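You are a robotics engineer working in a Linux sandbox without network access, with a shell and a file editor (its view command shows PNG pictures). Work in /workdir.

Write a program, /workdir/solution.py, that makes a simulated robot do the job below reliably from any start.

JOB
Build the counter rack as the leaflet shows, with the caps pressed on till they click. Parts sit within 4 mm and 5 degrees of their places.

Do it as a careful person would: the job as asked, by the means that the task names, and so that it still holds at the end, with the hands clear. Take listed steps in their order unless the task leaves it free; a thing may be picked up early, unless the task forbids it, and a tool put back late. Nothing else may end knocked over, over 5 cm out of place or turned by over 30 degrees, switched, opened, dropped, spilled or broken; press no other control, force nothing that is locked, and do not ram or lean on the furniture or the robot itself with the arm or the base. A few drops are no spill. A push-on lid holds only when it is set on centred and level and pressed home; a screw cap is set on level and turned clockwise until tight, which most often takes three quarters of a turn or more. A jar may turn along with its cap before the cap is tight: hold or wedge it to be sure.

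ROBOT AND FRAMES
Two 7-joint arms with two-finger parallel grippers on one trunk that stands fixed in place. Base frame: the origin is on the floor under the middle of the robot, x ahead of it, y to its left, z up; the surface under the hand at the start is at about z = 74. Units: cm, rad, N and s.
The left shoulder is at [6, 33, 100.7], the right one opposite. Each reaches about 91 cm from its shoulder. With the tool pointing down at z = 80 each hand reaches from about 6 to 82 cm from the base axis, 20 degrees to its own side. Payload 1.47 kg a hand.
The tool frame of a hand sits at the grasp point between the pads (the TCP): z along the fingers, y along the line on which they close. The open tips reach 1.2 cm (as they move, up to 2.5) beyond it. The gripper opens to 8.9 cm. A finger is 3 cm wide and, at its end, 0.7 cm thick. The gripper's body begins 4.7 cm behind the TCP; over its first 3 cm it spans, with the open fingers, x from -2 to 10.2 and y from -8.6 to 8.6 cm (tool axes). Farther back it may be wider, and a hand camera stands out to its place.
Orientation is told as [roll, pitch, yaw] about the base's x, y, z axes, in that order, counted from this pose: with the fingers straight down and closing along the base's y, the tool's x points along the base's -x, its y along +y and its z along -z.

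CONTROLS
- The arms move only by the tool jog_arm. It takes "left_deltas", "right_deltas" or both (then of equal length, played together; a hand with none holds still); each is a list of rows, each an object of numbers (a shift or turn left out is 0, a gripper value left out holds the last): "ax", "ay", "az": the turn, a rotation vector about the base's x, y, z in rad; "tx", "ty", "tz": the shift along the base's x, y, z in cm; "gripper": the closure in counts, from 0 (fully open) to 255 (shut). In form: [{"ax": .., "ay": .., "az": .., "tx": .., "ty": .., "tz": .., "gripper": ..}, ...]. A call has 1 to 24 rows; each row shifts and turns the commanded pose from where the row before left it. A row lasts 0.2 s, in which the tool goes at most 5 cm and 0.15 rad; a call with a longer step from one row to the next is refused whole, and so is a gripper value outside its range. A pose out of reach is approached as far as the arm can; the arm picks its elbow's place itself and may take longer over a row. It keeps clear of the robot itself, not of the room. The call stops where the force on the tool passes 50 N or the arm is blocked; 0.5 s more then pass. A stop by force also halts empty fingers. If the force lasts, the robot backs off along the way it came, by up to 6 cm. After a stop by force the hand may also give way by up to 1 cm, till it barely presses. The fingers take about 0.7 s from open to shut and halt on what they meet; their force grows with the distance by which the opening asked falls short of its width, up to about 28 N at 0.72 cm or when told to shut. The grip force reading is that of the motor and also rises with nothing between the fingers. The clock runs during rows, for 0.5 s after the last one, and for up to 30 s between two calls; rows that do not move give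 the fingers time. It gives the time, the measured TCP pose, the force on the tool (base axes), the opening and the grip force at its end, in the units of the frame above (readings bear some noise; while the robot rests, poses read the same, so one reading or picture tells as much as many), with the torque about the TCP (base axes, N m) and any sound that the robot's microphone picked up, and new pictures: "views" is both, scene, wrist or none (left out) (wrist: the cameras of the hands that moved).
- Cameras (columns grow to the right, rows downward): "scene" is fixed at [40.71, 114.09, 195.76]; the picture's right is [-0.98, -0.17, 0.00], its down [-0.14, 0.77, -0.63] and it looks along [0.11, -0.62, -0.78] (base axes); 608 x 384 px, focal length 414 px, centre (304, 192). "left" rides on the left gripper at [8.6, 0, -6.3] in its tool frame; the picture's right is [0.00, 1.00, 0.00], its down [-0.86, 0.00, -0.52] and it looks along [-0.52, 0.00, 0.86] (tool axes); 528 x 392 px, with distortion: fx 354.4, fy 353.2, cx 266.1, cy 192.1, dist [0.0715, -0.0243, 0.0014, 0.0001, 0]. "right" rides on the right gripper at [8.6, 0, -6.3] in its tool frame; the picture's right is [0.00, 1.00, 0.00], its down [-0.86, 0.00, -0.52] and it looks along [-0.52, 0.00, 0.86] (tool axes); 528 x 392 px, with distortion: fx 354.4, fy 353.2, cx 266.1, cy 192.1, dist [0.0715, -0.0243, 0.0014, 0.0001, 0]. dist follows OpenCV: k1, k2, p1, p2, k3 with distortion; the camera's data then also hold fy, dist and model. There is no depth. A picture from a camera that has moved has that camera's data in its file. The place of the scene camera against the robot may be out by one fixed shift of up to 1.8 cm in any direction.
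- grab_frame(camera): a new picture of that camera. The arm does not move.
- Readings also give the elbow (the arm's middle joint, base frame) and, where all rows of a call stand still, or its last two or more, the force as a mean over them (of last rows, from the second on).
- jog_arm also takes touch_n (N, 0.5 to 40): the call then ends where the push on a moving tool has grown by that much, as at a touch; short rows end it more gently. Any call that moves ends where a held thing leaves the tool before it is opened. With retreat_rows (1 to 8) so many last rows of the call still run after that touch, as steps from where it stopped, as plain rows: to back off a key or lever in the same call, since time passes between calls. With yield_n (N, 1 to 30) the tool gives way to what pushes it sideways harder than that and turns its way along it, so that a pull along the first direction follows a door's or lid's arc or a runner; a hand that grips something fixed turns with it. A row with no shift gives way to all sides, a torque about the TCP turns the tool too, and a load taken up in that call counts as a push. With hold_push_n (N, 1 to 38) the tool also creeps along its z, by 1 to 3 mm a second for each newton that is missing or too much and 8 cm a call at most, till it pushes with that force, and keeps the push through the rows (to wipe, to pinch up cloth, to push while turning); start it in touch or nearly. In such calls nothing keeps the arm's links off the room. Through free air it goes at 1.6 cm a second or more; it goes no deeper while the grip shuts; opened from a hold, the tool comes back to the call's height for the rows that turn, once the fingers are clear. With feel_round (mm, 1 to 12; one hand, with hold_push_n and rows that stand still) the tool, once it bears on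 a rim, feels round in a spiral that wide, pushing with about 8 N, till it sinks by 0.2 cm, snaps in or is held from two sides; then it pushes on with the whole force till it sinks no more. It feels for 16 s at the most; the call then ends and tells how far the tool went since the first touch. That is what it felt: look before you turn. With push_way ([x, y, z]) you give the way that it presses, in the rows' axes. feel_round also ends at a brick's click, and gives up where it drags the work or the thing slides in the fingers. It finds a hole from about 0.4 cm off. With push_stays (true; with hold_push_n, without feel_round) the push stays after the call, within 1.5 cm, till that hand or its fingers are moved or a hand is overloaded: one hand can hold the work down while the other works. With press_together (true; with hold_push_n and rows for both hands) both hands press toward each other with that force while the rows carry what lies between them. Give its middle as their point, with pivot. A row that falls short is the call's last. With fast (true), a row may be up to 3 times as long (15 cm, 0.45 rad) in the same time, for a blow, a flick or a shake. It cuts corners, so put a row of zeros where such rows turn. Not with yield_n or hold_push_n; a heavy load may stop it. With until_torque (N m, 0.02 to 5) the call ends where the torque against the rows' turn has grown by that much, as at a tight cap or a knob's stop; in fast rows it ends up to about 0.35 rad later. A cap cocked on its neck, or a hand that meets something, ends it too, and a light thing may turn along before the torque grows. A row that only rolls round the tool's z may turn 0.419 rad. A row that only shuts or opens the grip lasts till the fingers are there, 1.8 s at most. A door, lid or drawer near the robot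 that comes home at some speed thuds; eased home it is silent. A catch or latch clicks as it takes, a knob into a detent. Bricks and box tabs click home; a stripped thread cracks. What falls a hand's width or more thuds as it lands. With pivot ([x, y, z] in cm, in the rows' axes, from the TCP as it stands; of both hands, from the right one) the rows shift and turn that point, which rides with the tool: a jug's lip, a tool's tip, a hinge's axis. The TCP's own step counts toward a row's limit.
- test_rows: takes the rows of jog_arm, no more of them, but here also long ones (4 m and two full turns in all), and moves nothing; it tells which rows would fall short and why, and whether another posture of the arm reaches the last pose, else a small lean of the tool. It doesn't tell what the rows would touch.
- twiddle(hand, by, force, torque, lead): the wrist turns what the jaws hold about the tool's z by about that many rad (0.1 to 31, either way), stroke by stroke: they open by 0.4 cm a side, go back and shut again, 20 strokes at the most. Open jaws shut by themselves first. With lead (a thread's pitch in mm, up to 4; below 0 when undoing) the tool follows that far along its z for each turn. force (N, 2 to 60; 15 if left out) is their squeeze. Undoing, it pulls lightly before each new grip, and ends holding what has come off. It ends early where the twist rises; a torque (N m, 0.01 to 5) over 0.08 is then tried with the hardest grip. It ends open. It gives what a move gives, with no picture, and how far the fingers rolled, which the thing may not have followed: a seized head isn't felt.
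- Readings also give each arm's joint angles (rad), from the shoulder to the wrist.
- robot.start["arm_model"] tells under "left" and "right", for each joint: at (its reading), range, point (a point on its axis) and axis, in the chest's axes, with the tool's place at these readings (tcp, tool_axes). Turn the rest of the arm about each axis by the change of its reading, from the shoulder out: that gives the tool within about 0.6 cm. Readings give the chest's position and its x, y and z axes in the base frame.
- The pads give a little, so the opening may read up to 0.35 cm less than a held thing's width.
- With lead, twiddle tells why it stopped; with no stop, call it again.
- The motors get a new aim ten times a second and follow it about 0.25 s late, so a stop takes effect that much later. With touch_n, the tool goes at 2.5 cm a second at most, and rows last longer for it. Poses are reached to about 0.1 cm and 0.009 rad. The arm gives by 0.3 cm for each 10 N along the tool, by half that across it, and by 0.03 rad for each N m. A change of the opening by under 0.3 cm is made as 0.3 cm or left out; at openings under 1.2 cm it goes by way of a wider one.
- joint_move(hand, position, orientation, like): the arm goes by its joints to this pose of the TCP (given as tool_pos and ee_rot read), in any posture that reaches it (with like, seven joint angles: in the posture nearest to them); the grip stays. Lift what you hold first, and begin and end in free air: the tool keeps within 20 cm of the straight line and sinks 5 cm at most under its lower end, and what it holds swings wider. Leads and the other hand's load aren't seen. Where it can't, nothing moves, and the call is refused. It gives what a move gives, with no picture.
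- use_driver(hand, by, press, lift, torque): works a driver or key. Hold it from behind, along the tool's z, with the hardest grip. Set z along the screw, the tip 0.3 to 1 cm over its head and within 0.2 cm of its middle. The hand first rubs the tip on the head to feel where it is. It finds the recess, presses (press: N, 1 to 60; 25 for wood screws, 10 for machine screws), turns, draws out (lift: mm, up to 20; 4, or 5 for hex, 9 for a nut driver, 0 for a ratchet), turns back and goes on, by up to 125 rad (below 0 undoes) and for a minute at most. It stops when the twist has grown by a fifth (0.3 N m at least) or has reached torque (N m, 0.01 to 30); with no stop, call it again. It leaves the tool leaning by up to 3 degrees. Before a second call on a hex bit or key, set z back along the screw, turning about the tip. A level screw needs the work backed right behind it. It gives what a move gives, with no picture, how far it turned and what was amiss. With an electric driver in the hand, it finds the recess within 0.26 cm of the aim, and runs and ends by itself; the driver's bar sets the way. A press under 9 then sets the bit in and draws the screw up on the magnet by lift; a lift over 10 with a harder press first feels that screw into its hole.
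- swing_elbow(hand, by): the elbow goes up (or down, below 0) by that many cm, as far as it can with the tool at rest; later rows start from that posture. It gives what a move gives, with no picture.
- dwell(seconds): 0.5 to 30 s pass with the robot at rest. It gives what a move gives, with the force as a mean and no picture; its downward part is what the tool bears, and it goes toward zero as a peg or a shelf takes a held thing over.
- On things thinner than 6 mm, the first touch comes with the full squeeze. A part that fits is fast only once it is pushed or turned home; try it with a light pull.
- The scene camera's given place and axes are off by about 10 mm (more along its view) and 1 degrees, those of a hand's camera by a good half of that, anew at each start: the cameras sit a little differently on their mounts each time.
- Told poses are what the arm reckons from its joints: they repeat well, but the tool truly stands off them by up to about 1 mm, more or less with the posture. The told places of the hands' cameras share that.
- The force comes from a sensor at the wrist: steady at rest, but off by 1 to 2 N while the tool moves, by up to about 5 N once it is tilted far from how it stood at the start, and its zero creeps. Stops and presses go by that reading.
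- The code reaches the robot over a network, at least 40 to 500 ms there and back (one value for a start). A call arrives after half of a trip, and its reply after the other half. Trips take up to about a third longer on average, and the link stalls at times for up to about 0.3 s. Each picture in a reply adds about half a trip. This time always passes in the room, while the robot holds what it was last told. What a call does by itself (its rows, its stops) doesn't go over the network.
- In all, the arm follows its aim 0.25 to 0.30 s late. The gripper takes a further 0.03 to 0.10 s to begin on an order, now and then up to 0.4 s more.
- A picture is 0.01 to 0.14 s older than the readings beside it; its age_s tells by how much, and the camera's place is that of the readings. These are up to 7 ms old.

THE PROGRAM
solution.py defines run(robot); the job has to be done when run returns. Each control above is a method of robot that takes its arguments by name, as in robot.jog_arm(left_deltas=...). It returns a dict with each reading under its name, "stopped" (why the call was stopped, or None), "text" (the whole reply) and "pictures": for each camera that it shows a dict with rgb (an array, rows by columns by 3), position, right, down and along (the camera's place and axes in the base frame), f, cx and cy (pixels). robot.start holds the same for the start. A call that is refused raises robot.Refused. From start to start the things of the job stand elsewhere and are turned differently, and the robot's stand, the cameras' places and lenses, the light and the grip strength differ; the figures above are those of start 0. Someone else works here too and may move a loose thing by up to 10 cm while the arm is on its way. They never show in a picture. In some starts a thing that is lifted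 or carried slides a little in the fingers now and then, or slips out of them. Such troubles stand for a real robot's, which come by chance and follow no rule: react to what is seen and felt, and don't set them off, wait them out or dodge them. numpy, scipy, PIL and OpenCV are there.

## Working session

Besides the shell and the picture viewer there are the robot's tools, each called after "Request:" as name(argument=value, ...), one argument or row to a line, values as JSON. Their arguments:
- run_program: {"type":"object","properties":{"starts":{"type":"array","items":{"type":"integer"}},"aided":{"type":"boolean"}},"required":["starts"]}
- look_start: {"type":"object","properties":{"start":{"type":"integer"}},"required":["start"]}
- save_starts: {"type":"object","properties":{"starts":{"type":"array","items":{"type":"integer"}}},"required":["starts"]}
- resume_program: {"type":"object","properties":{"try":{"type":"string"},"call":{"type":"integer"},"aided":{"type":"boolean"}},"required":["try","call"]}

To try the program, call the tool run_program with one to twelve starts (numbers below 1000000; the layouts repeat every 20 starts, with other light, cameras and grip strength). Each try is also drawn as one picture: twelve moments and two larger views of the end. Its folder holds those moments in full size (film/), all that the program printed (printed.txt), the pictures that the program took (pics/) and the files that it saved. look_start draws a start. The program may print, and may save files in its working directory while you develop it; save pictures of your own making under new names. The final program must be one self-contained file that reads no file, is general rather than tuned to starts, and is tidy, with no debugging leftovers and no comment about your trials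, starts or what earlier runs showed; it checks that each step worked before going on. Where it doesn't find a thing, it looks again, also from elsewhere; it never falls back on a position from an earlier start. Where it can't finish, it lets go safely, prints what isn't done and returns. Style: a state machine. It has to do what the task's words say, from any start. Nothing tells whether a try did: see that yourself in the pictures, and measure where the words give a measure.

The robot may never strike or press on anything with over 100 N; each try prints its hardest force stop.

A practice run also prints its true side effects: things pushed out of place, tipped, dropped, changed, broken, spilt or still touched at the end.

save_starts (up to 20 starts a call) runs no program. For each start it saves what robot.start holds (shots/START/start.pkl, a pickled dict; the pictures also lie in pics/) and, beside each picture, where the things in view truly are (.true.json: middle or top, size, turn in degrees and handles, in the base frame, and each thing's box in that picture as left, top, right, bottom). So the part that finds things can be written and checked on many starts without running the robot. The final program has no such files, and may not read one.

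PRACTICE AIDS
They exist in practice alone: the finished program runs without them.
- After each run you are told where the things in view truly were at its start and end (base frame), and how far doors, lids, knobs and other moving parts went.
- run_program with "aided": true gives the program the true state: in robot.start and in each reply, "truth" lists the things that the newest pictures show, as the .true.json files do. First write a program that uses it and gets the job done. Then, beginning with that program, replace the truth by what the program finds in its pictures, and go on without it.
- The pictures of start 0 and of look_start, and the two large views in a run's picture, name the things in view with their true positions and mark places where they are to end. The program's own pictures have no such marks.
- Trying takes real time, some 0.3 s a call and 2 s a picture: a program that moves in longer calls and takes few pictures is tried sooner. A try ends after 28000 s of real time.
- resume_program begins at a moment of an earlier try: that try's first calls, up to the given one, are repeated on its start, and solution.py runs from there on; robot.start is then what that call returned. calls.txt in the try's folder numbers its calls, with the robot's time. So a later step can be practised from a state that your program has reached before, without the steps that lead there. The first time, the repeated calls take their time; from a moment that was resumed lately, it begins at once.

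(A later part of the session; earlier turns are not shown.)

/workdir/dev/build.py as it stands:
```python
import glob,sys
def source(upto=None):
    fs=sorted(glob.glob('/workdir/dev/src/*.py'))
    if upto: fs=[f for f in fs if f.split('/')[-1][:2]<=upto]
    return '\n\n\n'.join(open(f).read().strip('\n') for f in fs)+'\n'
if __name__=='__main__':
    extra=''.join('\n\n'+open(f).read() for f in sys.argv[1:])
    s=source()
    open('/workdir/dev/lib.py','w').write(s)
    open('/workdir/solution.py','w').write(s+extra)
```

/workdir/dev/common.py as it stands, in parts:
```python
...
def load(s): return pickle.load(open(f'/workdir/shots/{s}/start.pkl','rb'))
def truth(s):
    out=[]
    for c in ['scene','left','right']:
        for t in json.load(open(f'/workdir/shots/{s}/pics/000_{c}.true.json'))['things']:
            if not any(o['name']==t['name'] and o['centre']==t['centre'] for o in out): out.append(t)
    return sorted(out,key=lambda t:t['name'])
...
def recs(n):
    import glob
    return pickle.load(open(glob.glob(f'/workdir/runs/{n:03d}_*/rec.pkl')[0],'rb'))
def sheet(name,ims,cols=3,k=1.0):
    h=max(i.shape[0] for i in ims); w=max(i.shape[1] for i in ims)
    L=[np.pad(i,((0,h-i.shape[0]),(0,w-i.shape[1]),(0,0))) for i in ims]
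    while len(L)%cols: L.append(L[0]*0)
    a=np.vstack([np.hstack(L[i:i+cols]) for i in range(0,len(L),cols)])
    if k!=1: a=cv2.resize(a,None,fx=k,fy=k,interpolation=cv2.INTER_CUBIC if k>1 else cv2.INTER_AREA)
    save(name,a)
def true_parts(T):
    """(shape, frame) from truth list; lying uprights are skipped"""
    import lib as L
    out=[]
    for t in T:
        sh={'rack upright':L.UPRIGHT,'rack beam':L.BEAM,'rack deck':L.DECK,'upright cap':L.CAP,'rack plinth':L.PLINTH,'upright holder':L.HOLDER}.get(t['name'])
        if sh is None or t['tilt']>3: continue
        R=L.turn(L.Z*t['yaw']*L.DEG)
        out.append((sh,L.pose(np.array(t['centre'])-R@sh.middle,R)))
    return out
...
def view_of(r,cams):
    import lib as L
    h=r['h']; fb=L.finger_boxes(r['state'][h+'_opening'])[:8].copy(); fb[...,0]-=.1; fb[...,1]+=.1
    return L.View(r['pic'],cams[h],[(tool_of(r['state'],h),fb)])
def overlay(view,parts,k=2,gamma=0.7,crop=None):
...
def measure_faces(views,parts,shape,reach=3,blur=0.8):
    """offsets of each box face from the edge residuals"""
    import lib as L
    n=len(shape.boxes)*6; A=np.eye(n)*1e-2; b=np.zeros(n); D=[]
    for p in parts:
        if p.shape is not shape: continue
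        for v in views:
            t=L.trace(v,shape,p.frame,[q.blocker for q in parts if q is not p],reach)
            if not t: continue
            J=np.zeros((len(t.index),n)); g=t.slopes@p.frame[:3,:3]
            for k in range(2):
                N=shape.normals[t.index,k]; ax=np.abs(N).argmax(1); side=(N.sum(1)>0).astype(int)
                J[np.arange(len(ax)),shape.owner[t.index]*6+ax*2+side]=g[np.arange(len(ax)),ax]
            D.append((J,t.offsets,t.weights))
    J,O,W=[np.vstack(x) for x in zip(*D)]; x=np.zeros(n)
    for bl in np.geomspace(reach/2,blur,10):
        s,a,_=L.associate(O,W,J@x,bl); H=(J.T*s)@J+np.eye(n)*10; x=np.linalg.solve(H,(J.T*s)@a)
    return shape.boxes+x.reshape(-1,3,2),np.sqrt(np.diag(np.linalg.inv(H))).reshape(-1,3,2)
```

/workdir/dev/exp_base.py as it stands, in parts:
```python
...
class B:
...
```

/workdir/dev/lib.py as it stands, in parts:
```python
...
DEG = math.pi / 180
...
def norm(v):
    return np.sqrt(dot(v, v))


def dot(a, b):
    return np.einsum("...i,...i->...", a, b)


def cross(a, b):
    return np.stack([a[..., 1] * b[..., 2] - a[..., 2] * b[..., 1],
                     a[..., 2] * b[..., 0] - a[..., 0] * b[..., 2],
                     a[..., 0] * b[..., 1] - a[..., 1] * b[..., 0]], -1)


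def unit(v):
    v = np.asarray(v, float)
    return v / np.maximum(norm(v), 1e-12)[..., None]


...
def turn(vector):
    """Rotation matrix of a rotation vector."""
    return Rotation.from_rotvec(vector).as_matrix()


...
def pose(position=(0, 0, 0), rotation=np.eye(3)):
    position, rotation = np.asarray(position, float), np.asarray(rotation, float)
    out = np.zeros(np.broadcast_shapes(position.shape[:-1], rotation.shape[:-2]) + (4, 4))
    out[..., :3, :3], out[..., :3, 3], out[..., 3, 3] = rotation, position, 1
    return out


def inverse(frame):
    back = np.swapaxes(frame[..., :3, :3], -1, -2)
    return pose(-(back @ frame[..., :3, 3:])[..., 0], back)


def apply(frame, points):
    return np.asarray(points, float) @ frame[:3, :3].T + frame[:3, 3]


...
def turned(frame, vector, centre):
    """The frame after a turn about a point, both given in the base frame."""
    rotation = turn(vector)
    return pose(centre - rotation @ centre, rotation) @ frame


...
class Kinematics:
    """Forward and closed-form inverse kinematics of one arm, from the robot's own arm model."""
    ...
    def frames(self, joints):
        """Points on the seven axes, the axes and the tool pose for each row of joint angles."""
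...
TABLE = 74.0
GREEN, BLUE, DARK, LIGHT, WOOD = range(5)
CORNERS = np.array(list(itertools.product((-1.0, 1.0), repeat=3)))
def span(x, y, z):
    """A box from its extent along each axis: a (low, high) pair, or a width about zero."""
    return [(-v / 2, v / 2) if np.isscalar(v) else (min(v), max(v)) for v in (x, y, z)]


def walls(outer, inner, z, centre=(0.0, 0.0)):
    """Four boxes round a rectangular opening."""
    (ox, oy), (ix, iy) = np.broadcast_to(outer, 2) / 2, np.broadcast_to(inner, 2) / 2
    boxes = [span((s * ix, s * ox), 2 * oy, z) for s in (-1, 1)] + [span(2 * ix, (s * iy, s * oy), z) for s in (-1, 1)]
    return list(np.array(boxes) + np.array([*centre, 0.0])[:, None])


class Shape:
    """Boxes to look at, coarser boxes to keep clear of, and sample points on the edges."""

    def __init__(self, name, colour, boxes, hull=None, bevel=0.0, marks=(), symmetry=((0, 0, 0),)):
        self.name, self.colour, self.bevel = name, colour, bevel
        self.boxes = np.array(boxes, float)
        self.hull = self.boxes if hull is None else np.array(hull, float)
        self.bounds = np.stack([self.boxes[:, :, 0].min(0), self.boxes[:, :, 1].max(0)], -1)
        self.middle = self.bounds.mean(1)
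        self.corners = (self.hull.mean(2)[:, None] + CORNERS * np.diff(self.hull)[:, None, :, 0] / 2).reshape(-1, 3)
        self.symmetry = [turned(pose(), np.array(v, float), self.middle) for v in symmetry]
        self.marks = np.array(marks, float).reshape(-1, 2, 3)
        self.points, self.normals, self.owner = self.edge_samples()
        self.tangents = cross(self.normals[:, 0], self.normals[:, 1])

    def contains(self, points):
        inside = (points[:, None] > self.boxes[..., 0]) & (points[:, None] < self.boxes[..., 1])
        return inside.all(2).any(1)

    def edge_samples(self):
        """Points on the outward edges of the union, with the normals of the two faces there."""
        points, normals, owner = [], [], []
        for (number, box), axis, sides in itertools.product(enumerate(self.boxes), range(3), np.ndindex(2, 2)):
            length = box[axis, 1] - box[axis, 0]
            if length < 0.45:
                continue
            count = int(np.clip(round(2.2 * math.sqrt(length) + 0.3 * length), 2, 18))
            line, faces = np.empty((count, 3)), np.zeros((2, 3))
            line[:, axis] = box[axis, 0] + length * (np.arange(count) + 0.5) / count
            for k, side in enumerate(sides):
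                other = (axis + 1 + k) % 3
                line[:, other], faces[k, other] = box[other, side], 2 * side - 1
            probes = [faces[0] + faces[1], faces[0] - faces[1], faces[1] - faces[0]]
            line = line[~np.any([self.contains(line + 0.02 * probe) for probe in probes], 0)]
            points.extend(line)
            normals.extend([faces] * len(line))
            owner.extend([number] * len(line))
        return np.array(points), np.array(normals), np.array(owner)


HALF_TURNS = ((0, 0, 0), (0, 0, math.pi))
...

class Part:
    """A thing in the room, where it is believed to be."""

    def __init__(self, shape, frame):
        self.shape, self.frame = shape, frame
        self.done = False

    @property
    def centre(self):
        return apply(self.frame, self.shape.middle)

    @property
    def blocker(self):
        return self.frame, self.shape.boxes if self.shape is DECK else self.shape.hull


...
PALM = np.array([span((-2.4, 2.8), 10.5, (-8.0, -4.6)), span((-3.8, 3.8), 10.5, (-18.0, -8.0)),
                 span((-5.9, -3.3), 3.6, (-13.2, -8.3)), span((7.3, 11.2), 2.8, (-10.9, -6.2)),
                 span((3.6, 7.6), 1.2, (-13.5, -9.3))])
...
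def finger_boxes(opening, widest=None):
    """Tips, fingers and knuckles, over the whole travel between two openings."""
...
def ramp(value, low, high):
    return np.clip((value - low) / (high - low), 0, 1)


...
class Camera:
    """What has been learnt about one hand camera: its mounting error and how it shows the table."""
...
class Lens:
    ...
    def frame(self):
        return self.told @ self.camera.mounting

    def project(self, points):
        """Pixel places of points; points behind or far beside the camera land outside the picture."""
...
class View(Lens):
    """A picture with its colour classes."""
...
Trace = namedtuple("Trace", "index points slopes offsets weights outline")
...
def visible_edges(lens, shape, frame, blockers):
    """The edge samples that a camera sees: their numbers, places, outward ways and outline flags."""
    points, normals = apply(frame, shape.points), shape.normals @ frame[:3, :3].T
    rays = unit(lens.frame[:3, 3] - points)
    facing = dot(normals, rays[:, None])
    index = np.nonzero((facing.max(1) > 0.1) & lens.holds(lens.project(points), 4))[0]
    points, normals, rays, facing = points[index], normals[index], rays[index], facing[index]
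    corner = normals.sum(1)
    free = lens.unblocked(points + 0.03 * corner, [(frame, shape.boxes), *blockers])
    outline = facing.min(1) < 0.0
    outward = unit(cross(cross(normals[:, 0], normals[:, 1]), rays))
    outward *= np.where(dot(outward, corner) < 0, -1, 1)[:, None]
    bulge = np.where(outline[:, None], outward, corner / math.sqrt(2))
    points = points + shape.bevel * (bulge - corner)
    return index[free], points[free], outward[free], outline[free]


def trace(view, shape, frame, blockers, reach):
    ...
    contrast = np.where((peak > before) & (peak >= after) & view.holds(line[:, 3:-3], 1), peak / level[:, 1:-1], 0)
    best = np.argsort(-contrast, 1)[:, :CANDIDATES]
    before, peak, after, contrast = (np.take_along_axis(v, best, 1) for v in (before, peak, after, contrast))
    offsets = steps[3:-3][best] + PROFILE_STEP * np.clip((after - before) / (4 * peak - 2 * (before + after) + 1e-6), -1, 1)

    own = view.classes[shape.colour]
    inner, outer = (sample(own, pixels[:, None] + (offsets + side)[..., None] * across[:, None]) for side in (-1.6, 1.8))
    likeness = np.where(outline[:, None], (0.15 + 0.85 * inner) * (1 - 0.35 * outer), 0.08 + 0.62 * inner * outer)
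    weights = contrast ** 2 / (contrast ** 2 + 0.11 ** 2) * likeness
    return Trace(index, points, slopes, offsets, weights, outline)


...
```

View /workdir/tmp/a.png

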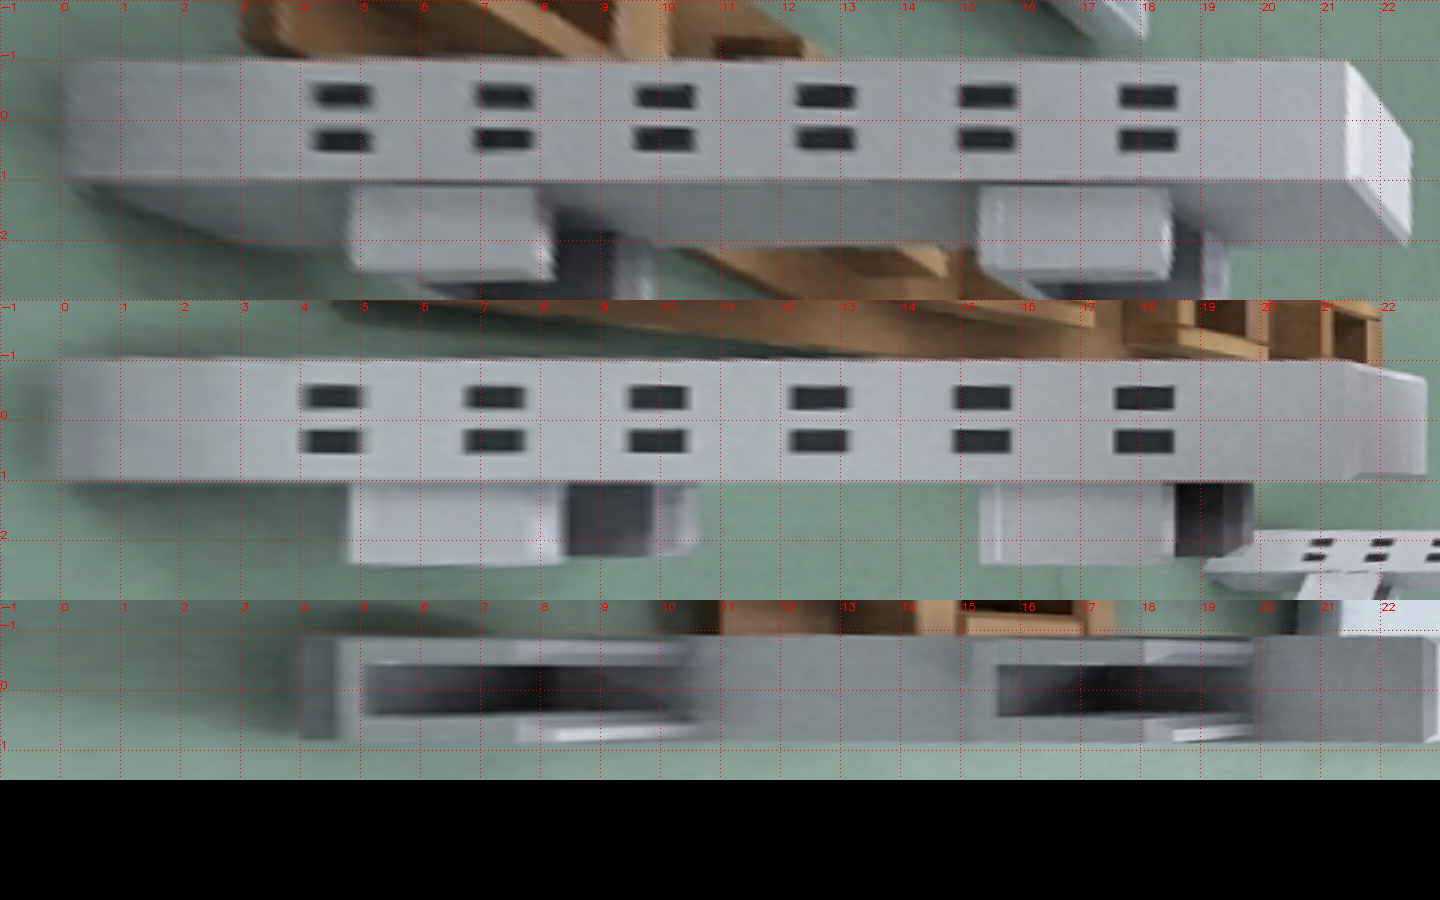

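View /workdir/tmp/b.png

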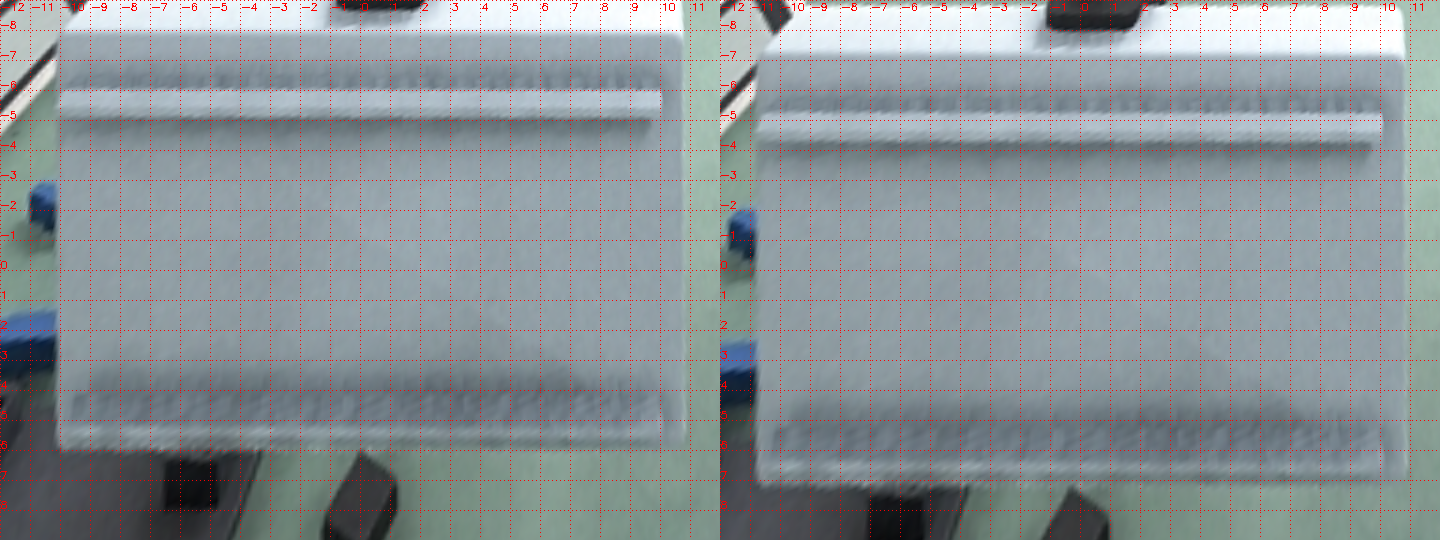

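```bash
cd /workdir
python3 - <<'E'
p='/workdir/dev/src/30_parts.py'; s=open(p).read()
a=s.index('class Shape:'); b=s.index('class Part:')
new='''class Shape:
    """Boxes to look at, coarser boxes to keep clear of, and sample points on the edges."""

    def __init__(self, name, colour, boxes, hull=None, bevel=0.0, slots=(), symmetry=((0, 0, 0),)):
        self.name, self.colour, self.bevel = name, colour, bevel
        self.boxes = np.array(boxes, float)
        self.hull = self.boxes if hull is None else np.array(hull, float)
        self.bounds = np.stack([self.boxes[:, :, 0].min(0), self.boxes[:, :, 1].max(0)], -1)
        self.middle = self.bounds.mean(1)
        self.corners = (self.hull.mean(2)[:, None] + CORNERS * np.diff(self.hull)[:, None, :, 0] / 2).reshape(-1, 3)
        self.symmetry = [turned(pose(), np.array(v, float), self.middle) for v in symmetry]
        samples = [*self.edge_samples(), *self.slot_samples(slots)]
        self.points, self.normals, self.owner = (np.array(column) for column in zip(*samples))
        self.printed = self.owner < 0
        self.tangents = cross(self.normals[:, 0], self.normals[:, 1])

    def contains(self, points):
        inside = (points[:, None] > self.boxes[..., 0]) & (points[:, None] < self.boxes[..., 1])
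        return inside.all(2).any(1)

    def edge_samples(self):
        """Points on the outward edges of the union, with the normals of the two faces there."""
        for (number, box), axis, sides in itertools.product(enumerate(self.boxes), range(3), np.ndindex(2, 2)):
            length = box[axis, 1] - box[axis, 0]
            if length < 0.45:
                continue
            count = int(np.clip(round(2.2 * math.sqrt(length) + 0.3 * length), 2, 18))
            line, faces = np.empty((count, 3)), np.zeros((2, 3))
            line[:, axis] = box[axis, 0] + length * (np.arange(count) + 0.5) / count
            for k, side in enumerate(sides):
                other = (axis + 1 + k) % 3
                line[:, other], faces[k, other] = box[other, side], 2 * side - 1
            probes = [faces[0] + faces[1], faces[0] - faces[1], faces[1] - faces[0]]
            for point in line[~np.any([self.contains(line + 0.02 * probe) for probe in probes], 0)]:
                yield point, faces, number

    @staticmethod
    def slot_samples(slots):
        """Points round the dark slots, with the face's normal and the way out of the slot."""
        for centre, way in itertools.product(slots, (X, -X, Z, -Z)):
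            yield centre + way * (0.2, 0, 0.5), np.array([Y * np.sign(centre[1]), way]), -1


HALF_TURNS = ((0, 0, 0), (0, 0, math.pi))

PLATE, SOCKET_TOP = 1.2, 3.8
SOCKETS = [(x, y) for x in (-13.5, 13.5) for y in (-6.5, 6.5)]
PLINTH = Shape(
    "plinth", DARK,
    [span(32, 18, (0, PLATE))]
    + [b for s in SOCKETS for b in walls(2.9, 2.1, (PLATE, 3.55), s) + walls(2.9, 2.5, (3.55, SOCKET_TOP), s)],
    hull=[span(32, 18, (0, PLATE))] + [span((x - 1.45, x + 1.45), (y - 1.45, y + 1.45), (PLATE, SOCKET_TOP))
                                       for x, y in SOCKETS],
    bevel=0.04, symmetry=HALF_TURNS)

POST, POST_HEIGHT = 2.0, 21.5
POCKET_FLOORS, POCKET_DEPTH = (5.1, 15.6), 2.8
UPRIGHT = Shape(
    "upright", LIGHT,
    [span(POST, POST, (0, POST_HEIGHT - 0.15)), span(1.7, 1.7, (POST_HEIGHT - 0.15, POST_HEIGHT))]
    + [span((1, 2.4), 0.86, (z - 0.5, z)) for z in POCKET_FLOORS]
    + [span((1, 2.4), (s * 0.43, s * 0.84), (z - 0.5, z + 2.55)) for z in POCKET_FLOORS for s in (-1, 1)]
    + [span((1, 2.2), (s * 0.68, s * 0.84), (z + 2.55, z + POCKET_DEPTH)) for z in POCKET_FLOORS for s in (-1, 1)],
    hull=[span(POST, POST, (0, POST_HEIGHT))] + [span((1, 2.4), 1.7, (z - 0.5, z + POCKET_DEPTH)) for z in POCKET_FLOORS],
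    slots=[np.array([x, y, 4.6 + 2.7 * k]) for x in (-0.37, 0.37) for y in (-1, 1) for k in range(6)])

TONGUE_DROP, BEAM_TOP = 0.9, 1.1
BEAM = Shape(
    "beam", BLUE,
    [span(21.95, 1.4, 2 * BEAM_TOP)] + [span((s * 10.975, s * 12.4), 0.8, (-TONGUE_DROP, BEAM_TOP)) for s in (-1, 1)],
    bevel=0.04, symmetry=HALF_TURNS)

RIB, DECK_TOP = 0.7, 2.8
DECK_TRAY = [span(21.6, 14.4, (RIB, RIB + 0.3))] + walls((21.6, 14.4), (21.0, 13.8), (RIB + 0.3, DECK_TOP))
DECK = Shape(
    "deck", LIGHT, DECK_TRAY + [span(20, (s * 5.25, s * 5.65), (0, RIB)) for s in (-1, 1)],
    hull=DECK_TRAY + [span(20, 11.3, (0, RIB))], bevel=0.12, symmetry=HALF_TURNS)

CAP_WIDTH, CAP_HEIGHT, CAP_DEPTH = 2.7, 1.8, 1.4
CAP = Shape(
    "cap", DARK,
    [span(CAP_WIDTH, CAP_WIDTH, (CAP_DEPTH, CAP_HEIGHT))] + walls(CAP_WIDTH, 2.1, (0, CAP_DEPTH)),
    hull=[span(CAP_WIDTH, CAP_WIDTH, (0, CAP_HEIGHT))], bevel=0.08,
    symmetry=[(0, 0, k * math.pi / 2) for k in range(4)])

HOLDER = Shape(
    "holder", WOOD,
    [span(25, 7, (0, 0.7))] + [b for x in (-9.6, -3.2, 3.2, 9.6) for b in walls(3.8, 2.3, (0.7, 3), (x, 0))],
    hull=[span(25, 7, (0, 0.7)), span(23, 3.8, (0.7, 3))], symmetry=HALF_TURNS)

LEAFLET_LEAN = 54 * DEG
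LEAFLET = Shape("leaflet", LIGHT, [span((0, 32.5), 42, (-0.3, 0))], hull=[span((0, 32.5), 42, (-12, 0))])


'''
s=s[:a]+new+s[b:]
s=s.replace("self.shape.boxes if self.shape is DECK else self.shape.hull","self.shape.boxes if self.shape is LEAFLET else self.shape.hull")
open(p,'w').write(s)
p='/workdir/dev/src/45_fit.py'; s=open(p).read()
s=s.replace('''    facing = dot(normals, rays[:, None])
    index''','''    facing = dot(normals, rays[:, None])
    facing[shape.printed] = facing[shape.printed, :1] - 0.15
    index''')
s=s.replace('''    outward *= np.where(dot(outward, corner) < 0, -1, 1)[:, None]
''','''    outward *= np.where(dot(outward, np.where(shape.printed[index, None], normals[:, 1], corner)) < 0, -1, 1)[:, None]
''')
s=s.replace('''    weights = contrast ** 2''','''    brightening = np.take_along_axis(profile[:, 5:-1, 0] - profile[:, 1:-5, 0], best, 1) > 0
    likeness = np.where(shape.printed[index, None], brightening * ramp(contrast, 0.1, 0.3), likeness)
    weights = contrast ** 2''')
open(p,'w').write(s)
p='/workdir/dev/common.py'; s=open(p).read()
s=s.replace("R=L.turn(L.Z*t['yaw']*L.DEG)","R=L.turn(L.Z*(t['yaw']+90*(sh is L.HOLDER))*L.DEG)")
s=s.replace("J=np.zeros((len(t.index),n)); g","t=L.Trace(*[x[~shape.printed[t.index]] for x in t]); J=np.zeros((len(t.index),n)); g")
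open(p,'w').write(s)
E
cat > dev/src/50_collision.py <<'E'
# --------------------------------------------------------------------------------------
# Distances between the robot and the things round it
# --------------------------------------------------------------------------------------

FAR = 4.0
Solid = namedtuple("Solid", "centres axes halves")


def solid(frame, boxes):
    """Boxes given in a frame, as centres, axes and half sizes in the parent frame."""
    return Solid(apply(frame, boxes.mean(2)), np.broadcast_to(frame[:3, :3], (len(boxes), 3, 3)),
                 np.diff(boxes)[..., 0] / 2)


def merged(solids):
    return Solid(*(np.concatenate(column) for column in zip(solid(pose(), np.zeros((0, 3, 2))), *solids)))


def grown(boxes, margin):
    return boxes + (-margin, margin)


def point_gaps(points, things):
    """Distance from each point to each box."""
    local = points @ things.axes.transpose(1, 0, 2).reshape(3, -1) - np.einsum("mi,mij->mj", things.centres, things.axes).ravel()
    outside = np.maximum(np.abs(local) - things.halves.ravel(), 0).reshape(len(points), -1, 3)
    return norm(outside)


def near(things, points, reach):
    """The boxes that may come within reach of the points."""
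    extent = np.einsum("mij,mj->mi", np.abs(things.axes), things.halves) + reach
    keep = ((things.centres + extent > points.min(0)) & (things.centres - extent < points.max(0))).all(1)
    return Solid(*(column[keep] for column in things))


def box_gaps(a, b):
    """Separation of boxes, pair by pair, along the best of their fifteen axes."""
    relative = a.axes.transpose(0, 2, 1) @ b.axes
    size = np.abs(relative)
    offset = np.einsum("nij,ni->nj", a.axes, b.centres - a.centres)
    gap = np.maximum((np.abs(offset) - a.halves - np.einsum("nij,nj->ni", size, b.halves)).max(1),
                     (np.abs(np.einsum("nij,ni->nj", relative, offset)) - b.halves
                      - np.einsum("nij,ni->nj", size, a.halves)).max(1))
    one, two = [1, 2, 0], [2, 0, 1]
    apart = (np.abs(offset[:, two, None] * relative[:, one] - offset[:, one, None] * relative[:, two])
             - a.halves[:, one, None] * size[:, two] - a.halves[:, two, None] * size[:, one]
             - b.halves[:, None, one] * size[:, :, two] - b.halves[:, None, two] * size[:, :, one])
    length = np.sqrt(np.maximum(1 - size ** 2, 1e-9))
    return np.maximum(gap, np.where(length > 0.02, apart / length, -FAR).max((1, 2)))


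def body_gaps(frames, body, things, table=True):
    """For each frame, the least distance from the body's boxes, carried by it, to the things."""
    centres = np.einsum("nij,bj->nbi", frames[:, :3, :3], body.centres) + frames[:, None, :3, 3]
    gaps = np.full(len(frames), FAR)
    if table:
        depth = dot(np.abs(np.einsum("nj,bjk->nbk", frames[:, 2, :3], body.axes)), body.halves)
        gaps = np.minimum(gaps, (centres[..., 2] - depth).min(1) - TABLE)
    radii = norm(body.halves)
    things = near(things, centres.reshape(-1, 3), radii.max() + FAR)
    if len(things.centres):
        rough = point_gaps(centres.reshape(-1, 3), things).reshape(len(frames), len(radii), -1)
        limit = np.minimum(gaps, (rough - body.halves.min(1)[:, None]).min((1, 2)))
        n, b, m = np.nonzero(rough - radii[:, None] < np.maximum(limit, -0.2)[:, None, None])
        own = Solid(centres[n, b], frames[n, :3, :3] @ body.axes[b], body.halves[b])
        np.minimum.at(gaps, n, box_gaps(own, Solid(*(column[m] for column in things))))
    return gaps


def hand_solid(opening, widest=None):
    return solid(pose(), np.vstack([grown(PALM, 0.25), finger_boxes(opening, widest)]))


LINK_RADII = np.array([10.0, 7.5, 7.0, 7.0, 7.0, 7.0, 7.0] + [6.3, 5.8, 5.5, 5.5, 5.5, 4.9, 4.9] + [4.4, 4.4, 4.4, 5.0])
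ELBOW_BALLS, FORE_BALLS = slice(2, None), slice(9, None)


def link_balls(points, axes, tools):
    """Centres of balls that enclose the arm from the shoulder to the gripper's flange."""
    shoulder, elbow, wrist = points[:, 0], points[:, 3], points[:, 4]
    upper = axes[:, 2] * dot(axes[:, 2], elbow - shoulder)[:, None]
    fore = axes[:, 4] * dot(axes[:, 4], wrist - elbow)[:, None]
    tcp, approach = tools[:, :3, 3], tools[:, :3, 2]
    return np.stack([shoulder, shoulder + 0.3 * upper, shoulder + 0.55 * upper, shoulder + 0.8 * upper,
                     elbow + 4 * axes[:, 3], elbow - 4 * axes[:, 3], (elbow + wrist) / 2 - 0.41 * fore,
                     wrist - 0.72 * fore, wrist - 0.56 * fore, wrist - 0.41 * fore, wrist - 0.27 * fore,
                     wrist - 0.13 * fore, wrist + 3 * axes[:, 5], wrist - 3 * axes[:, 5],
                     tcp - 18 * approach, tcp - 22 * approach, tcp - 26 * approach,
                     (wrist + tcp - 23.5 * approach) / 2], 1)


class Space:
    """The room as one arm meets it: the table, the things, the trunk and the other arm."""

    ARM_MARGIN = 0.7

    def __init__(self, kinematics, things, balls, radii):
        self.kinematics, self.things, self.balls, self.radii = kinematics, things, balls, radii

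    def hand_gaps(self, tools, body, table=True):
        tools = tools.reshape(-1, 4, 4)
        return np.concatenate([body_gaps(tools[k:k + 200], body, self.things, table) for k in range(0, len(tools), 200)])

    def arm_gaps(self, joints, body):
        """Least distance of the arm from everything, and of the hand and its load from the robot."""
        points, axes, tools = self.kinematics.frames(joints)
        centres = link_balls(points, axes, tools)
        moving, radii = centres[:, ELBOW_BALLS], LINK_RADII[ELBOW_BALLS] + self.ARM_MARGIN
        gaps = np.minimum(FAR, (moving[..., 2] - radii).min(1) - TABLE)
        things = near(self.things, moving.reshape(-1, 3), radii.max() + FAR)
        if len(things.centres):
            apart = point_gaps(moving.reshape(-1, 3), things).min(1).reshape(len(tools), -1)
            gaps = np.minimum(gaps, (apart - radii).min(1))
        apart = norm(moving[:, :, None] - self.balls) - self.radii
        gaps = np.minimum(gaps, (apart.min(2) - radii).min(1))
        folded = norm(centres[:, FORE_BALLS, None] - centres[:, None, :2]) - LINK_RADII[:2]
        gaps = np.minimum(gaps, (folded.min(2) - LINK_RADII[FORE_BALLS]).min(1))
        others = np.concatenate([np.broadcast_to(self.balls, (len(tools),) + self.balls.shape), centres[:, :11]], 1)
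        local = np.einsum("nji,nbj->nbi", tools[:, :3, :3], others - tools[:, None, :3, 3])
        apart = point_gaps(local.reshape(-1, 3), body).min(1).reshape(len(tools), -1)
        return np.minimum(gaps, (apart - np.r_[self.radii, LINK_RADII[:11]]).min(1)), tools

    def gaps(self, joints, body):
        gaps, tools = self.arm_gaps(joints, body)
        return np.minimum(gaps, self.hand_gaps(tools, body))
E
python3 dev/build.py; cat > tmp/t6.py <<'E'
import sys,time; sys.path.insert(0,'/workdir/dev')
from common import *; from lib import *
def balls(v,K,q,im,k=1):
    p,a,T=K.frames(q); C=link_balls(p,a,T)[0]
    for c,r in zip(C,LINK_RADII):
        d=apply(inverse(v.frame),c)
        if d[2]<12: continue
        n=unit(c-v.frame[:3,3]); e=unit(cross(n,Z)); f=cross(n,e); t=np.linspace(0,6.3,40)[:,None]
        cv2.polylines(im,[(v.project(c+r*(np.cos(t)*e+np.sin(t)*f))).astype(np.int32)],False,(255,0,0),1)
out=[]
for s in [0,12,13,10]:
    d=load(s); chest=pose(d['chest position'],np.array(d['chest axes']).T)
    v=View(d['pictures']['scene'],Camera()); im=v.rgb.astype(np.uint8)
    for h in ['left','right']: balls(v,Kinematics(d['arm_model'][h],chest),d[h+'_joint angles'],im)
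    out.append(im)
d=load(7); chest=pose(d['chest position'],np.array(d['chest axes']).T)
for r,h in [(recs(4)[21],'left'),(recs(5)[16],'right')]:
    v=View(r['pic'],Camera()); im=v.rgb.astype(np.uint8); balls(v,Kinematics(d['arm_model'][h],chest),r['state'][h+'_joint angles'],im); out.append(im)
sheet('a',out,2,1.1)
E
python3 tmp/t6.py
```

```text
(no output)
```

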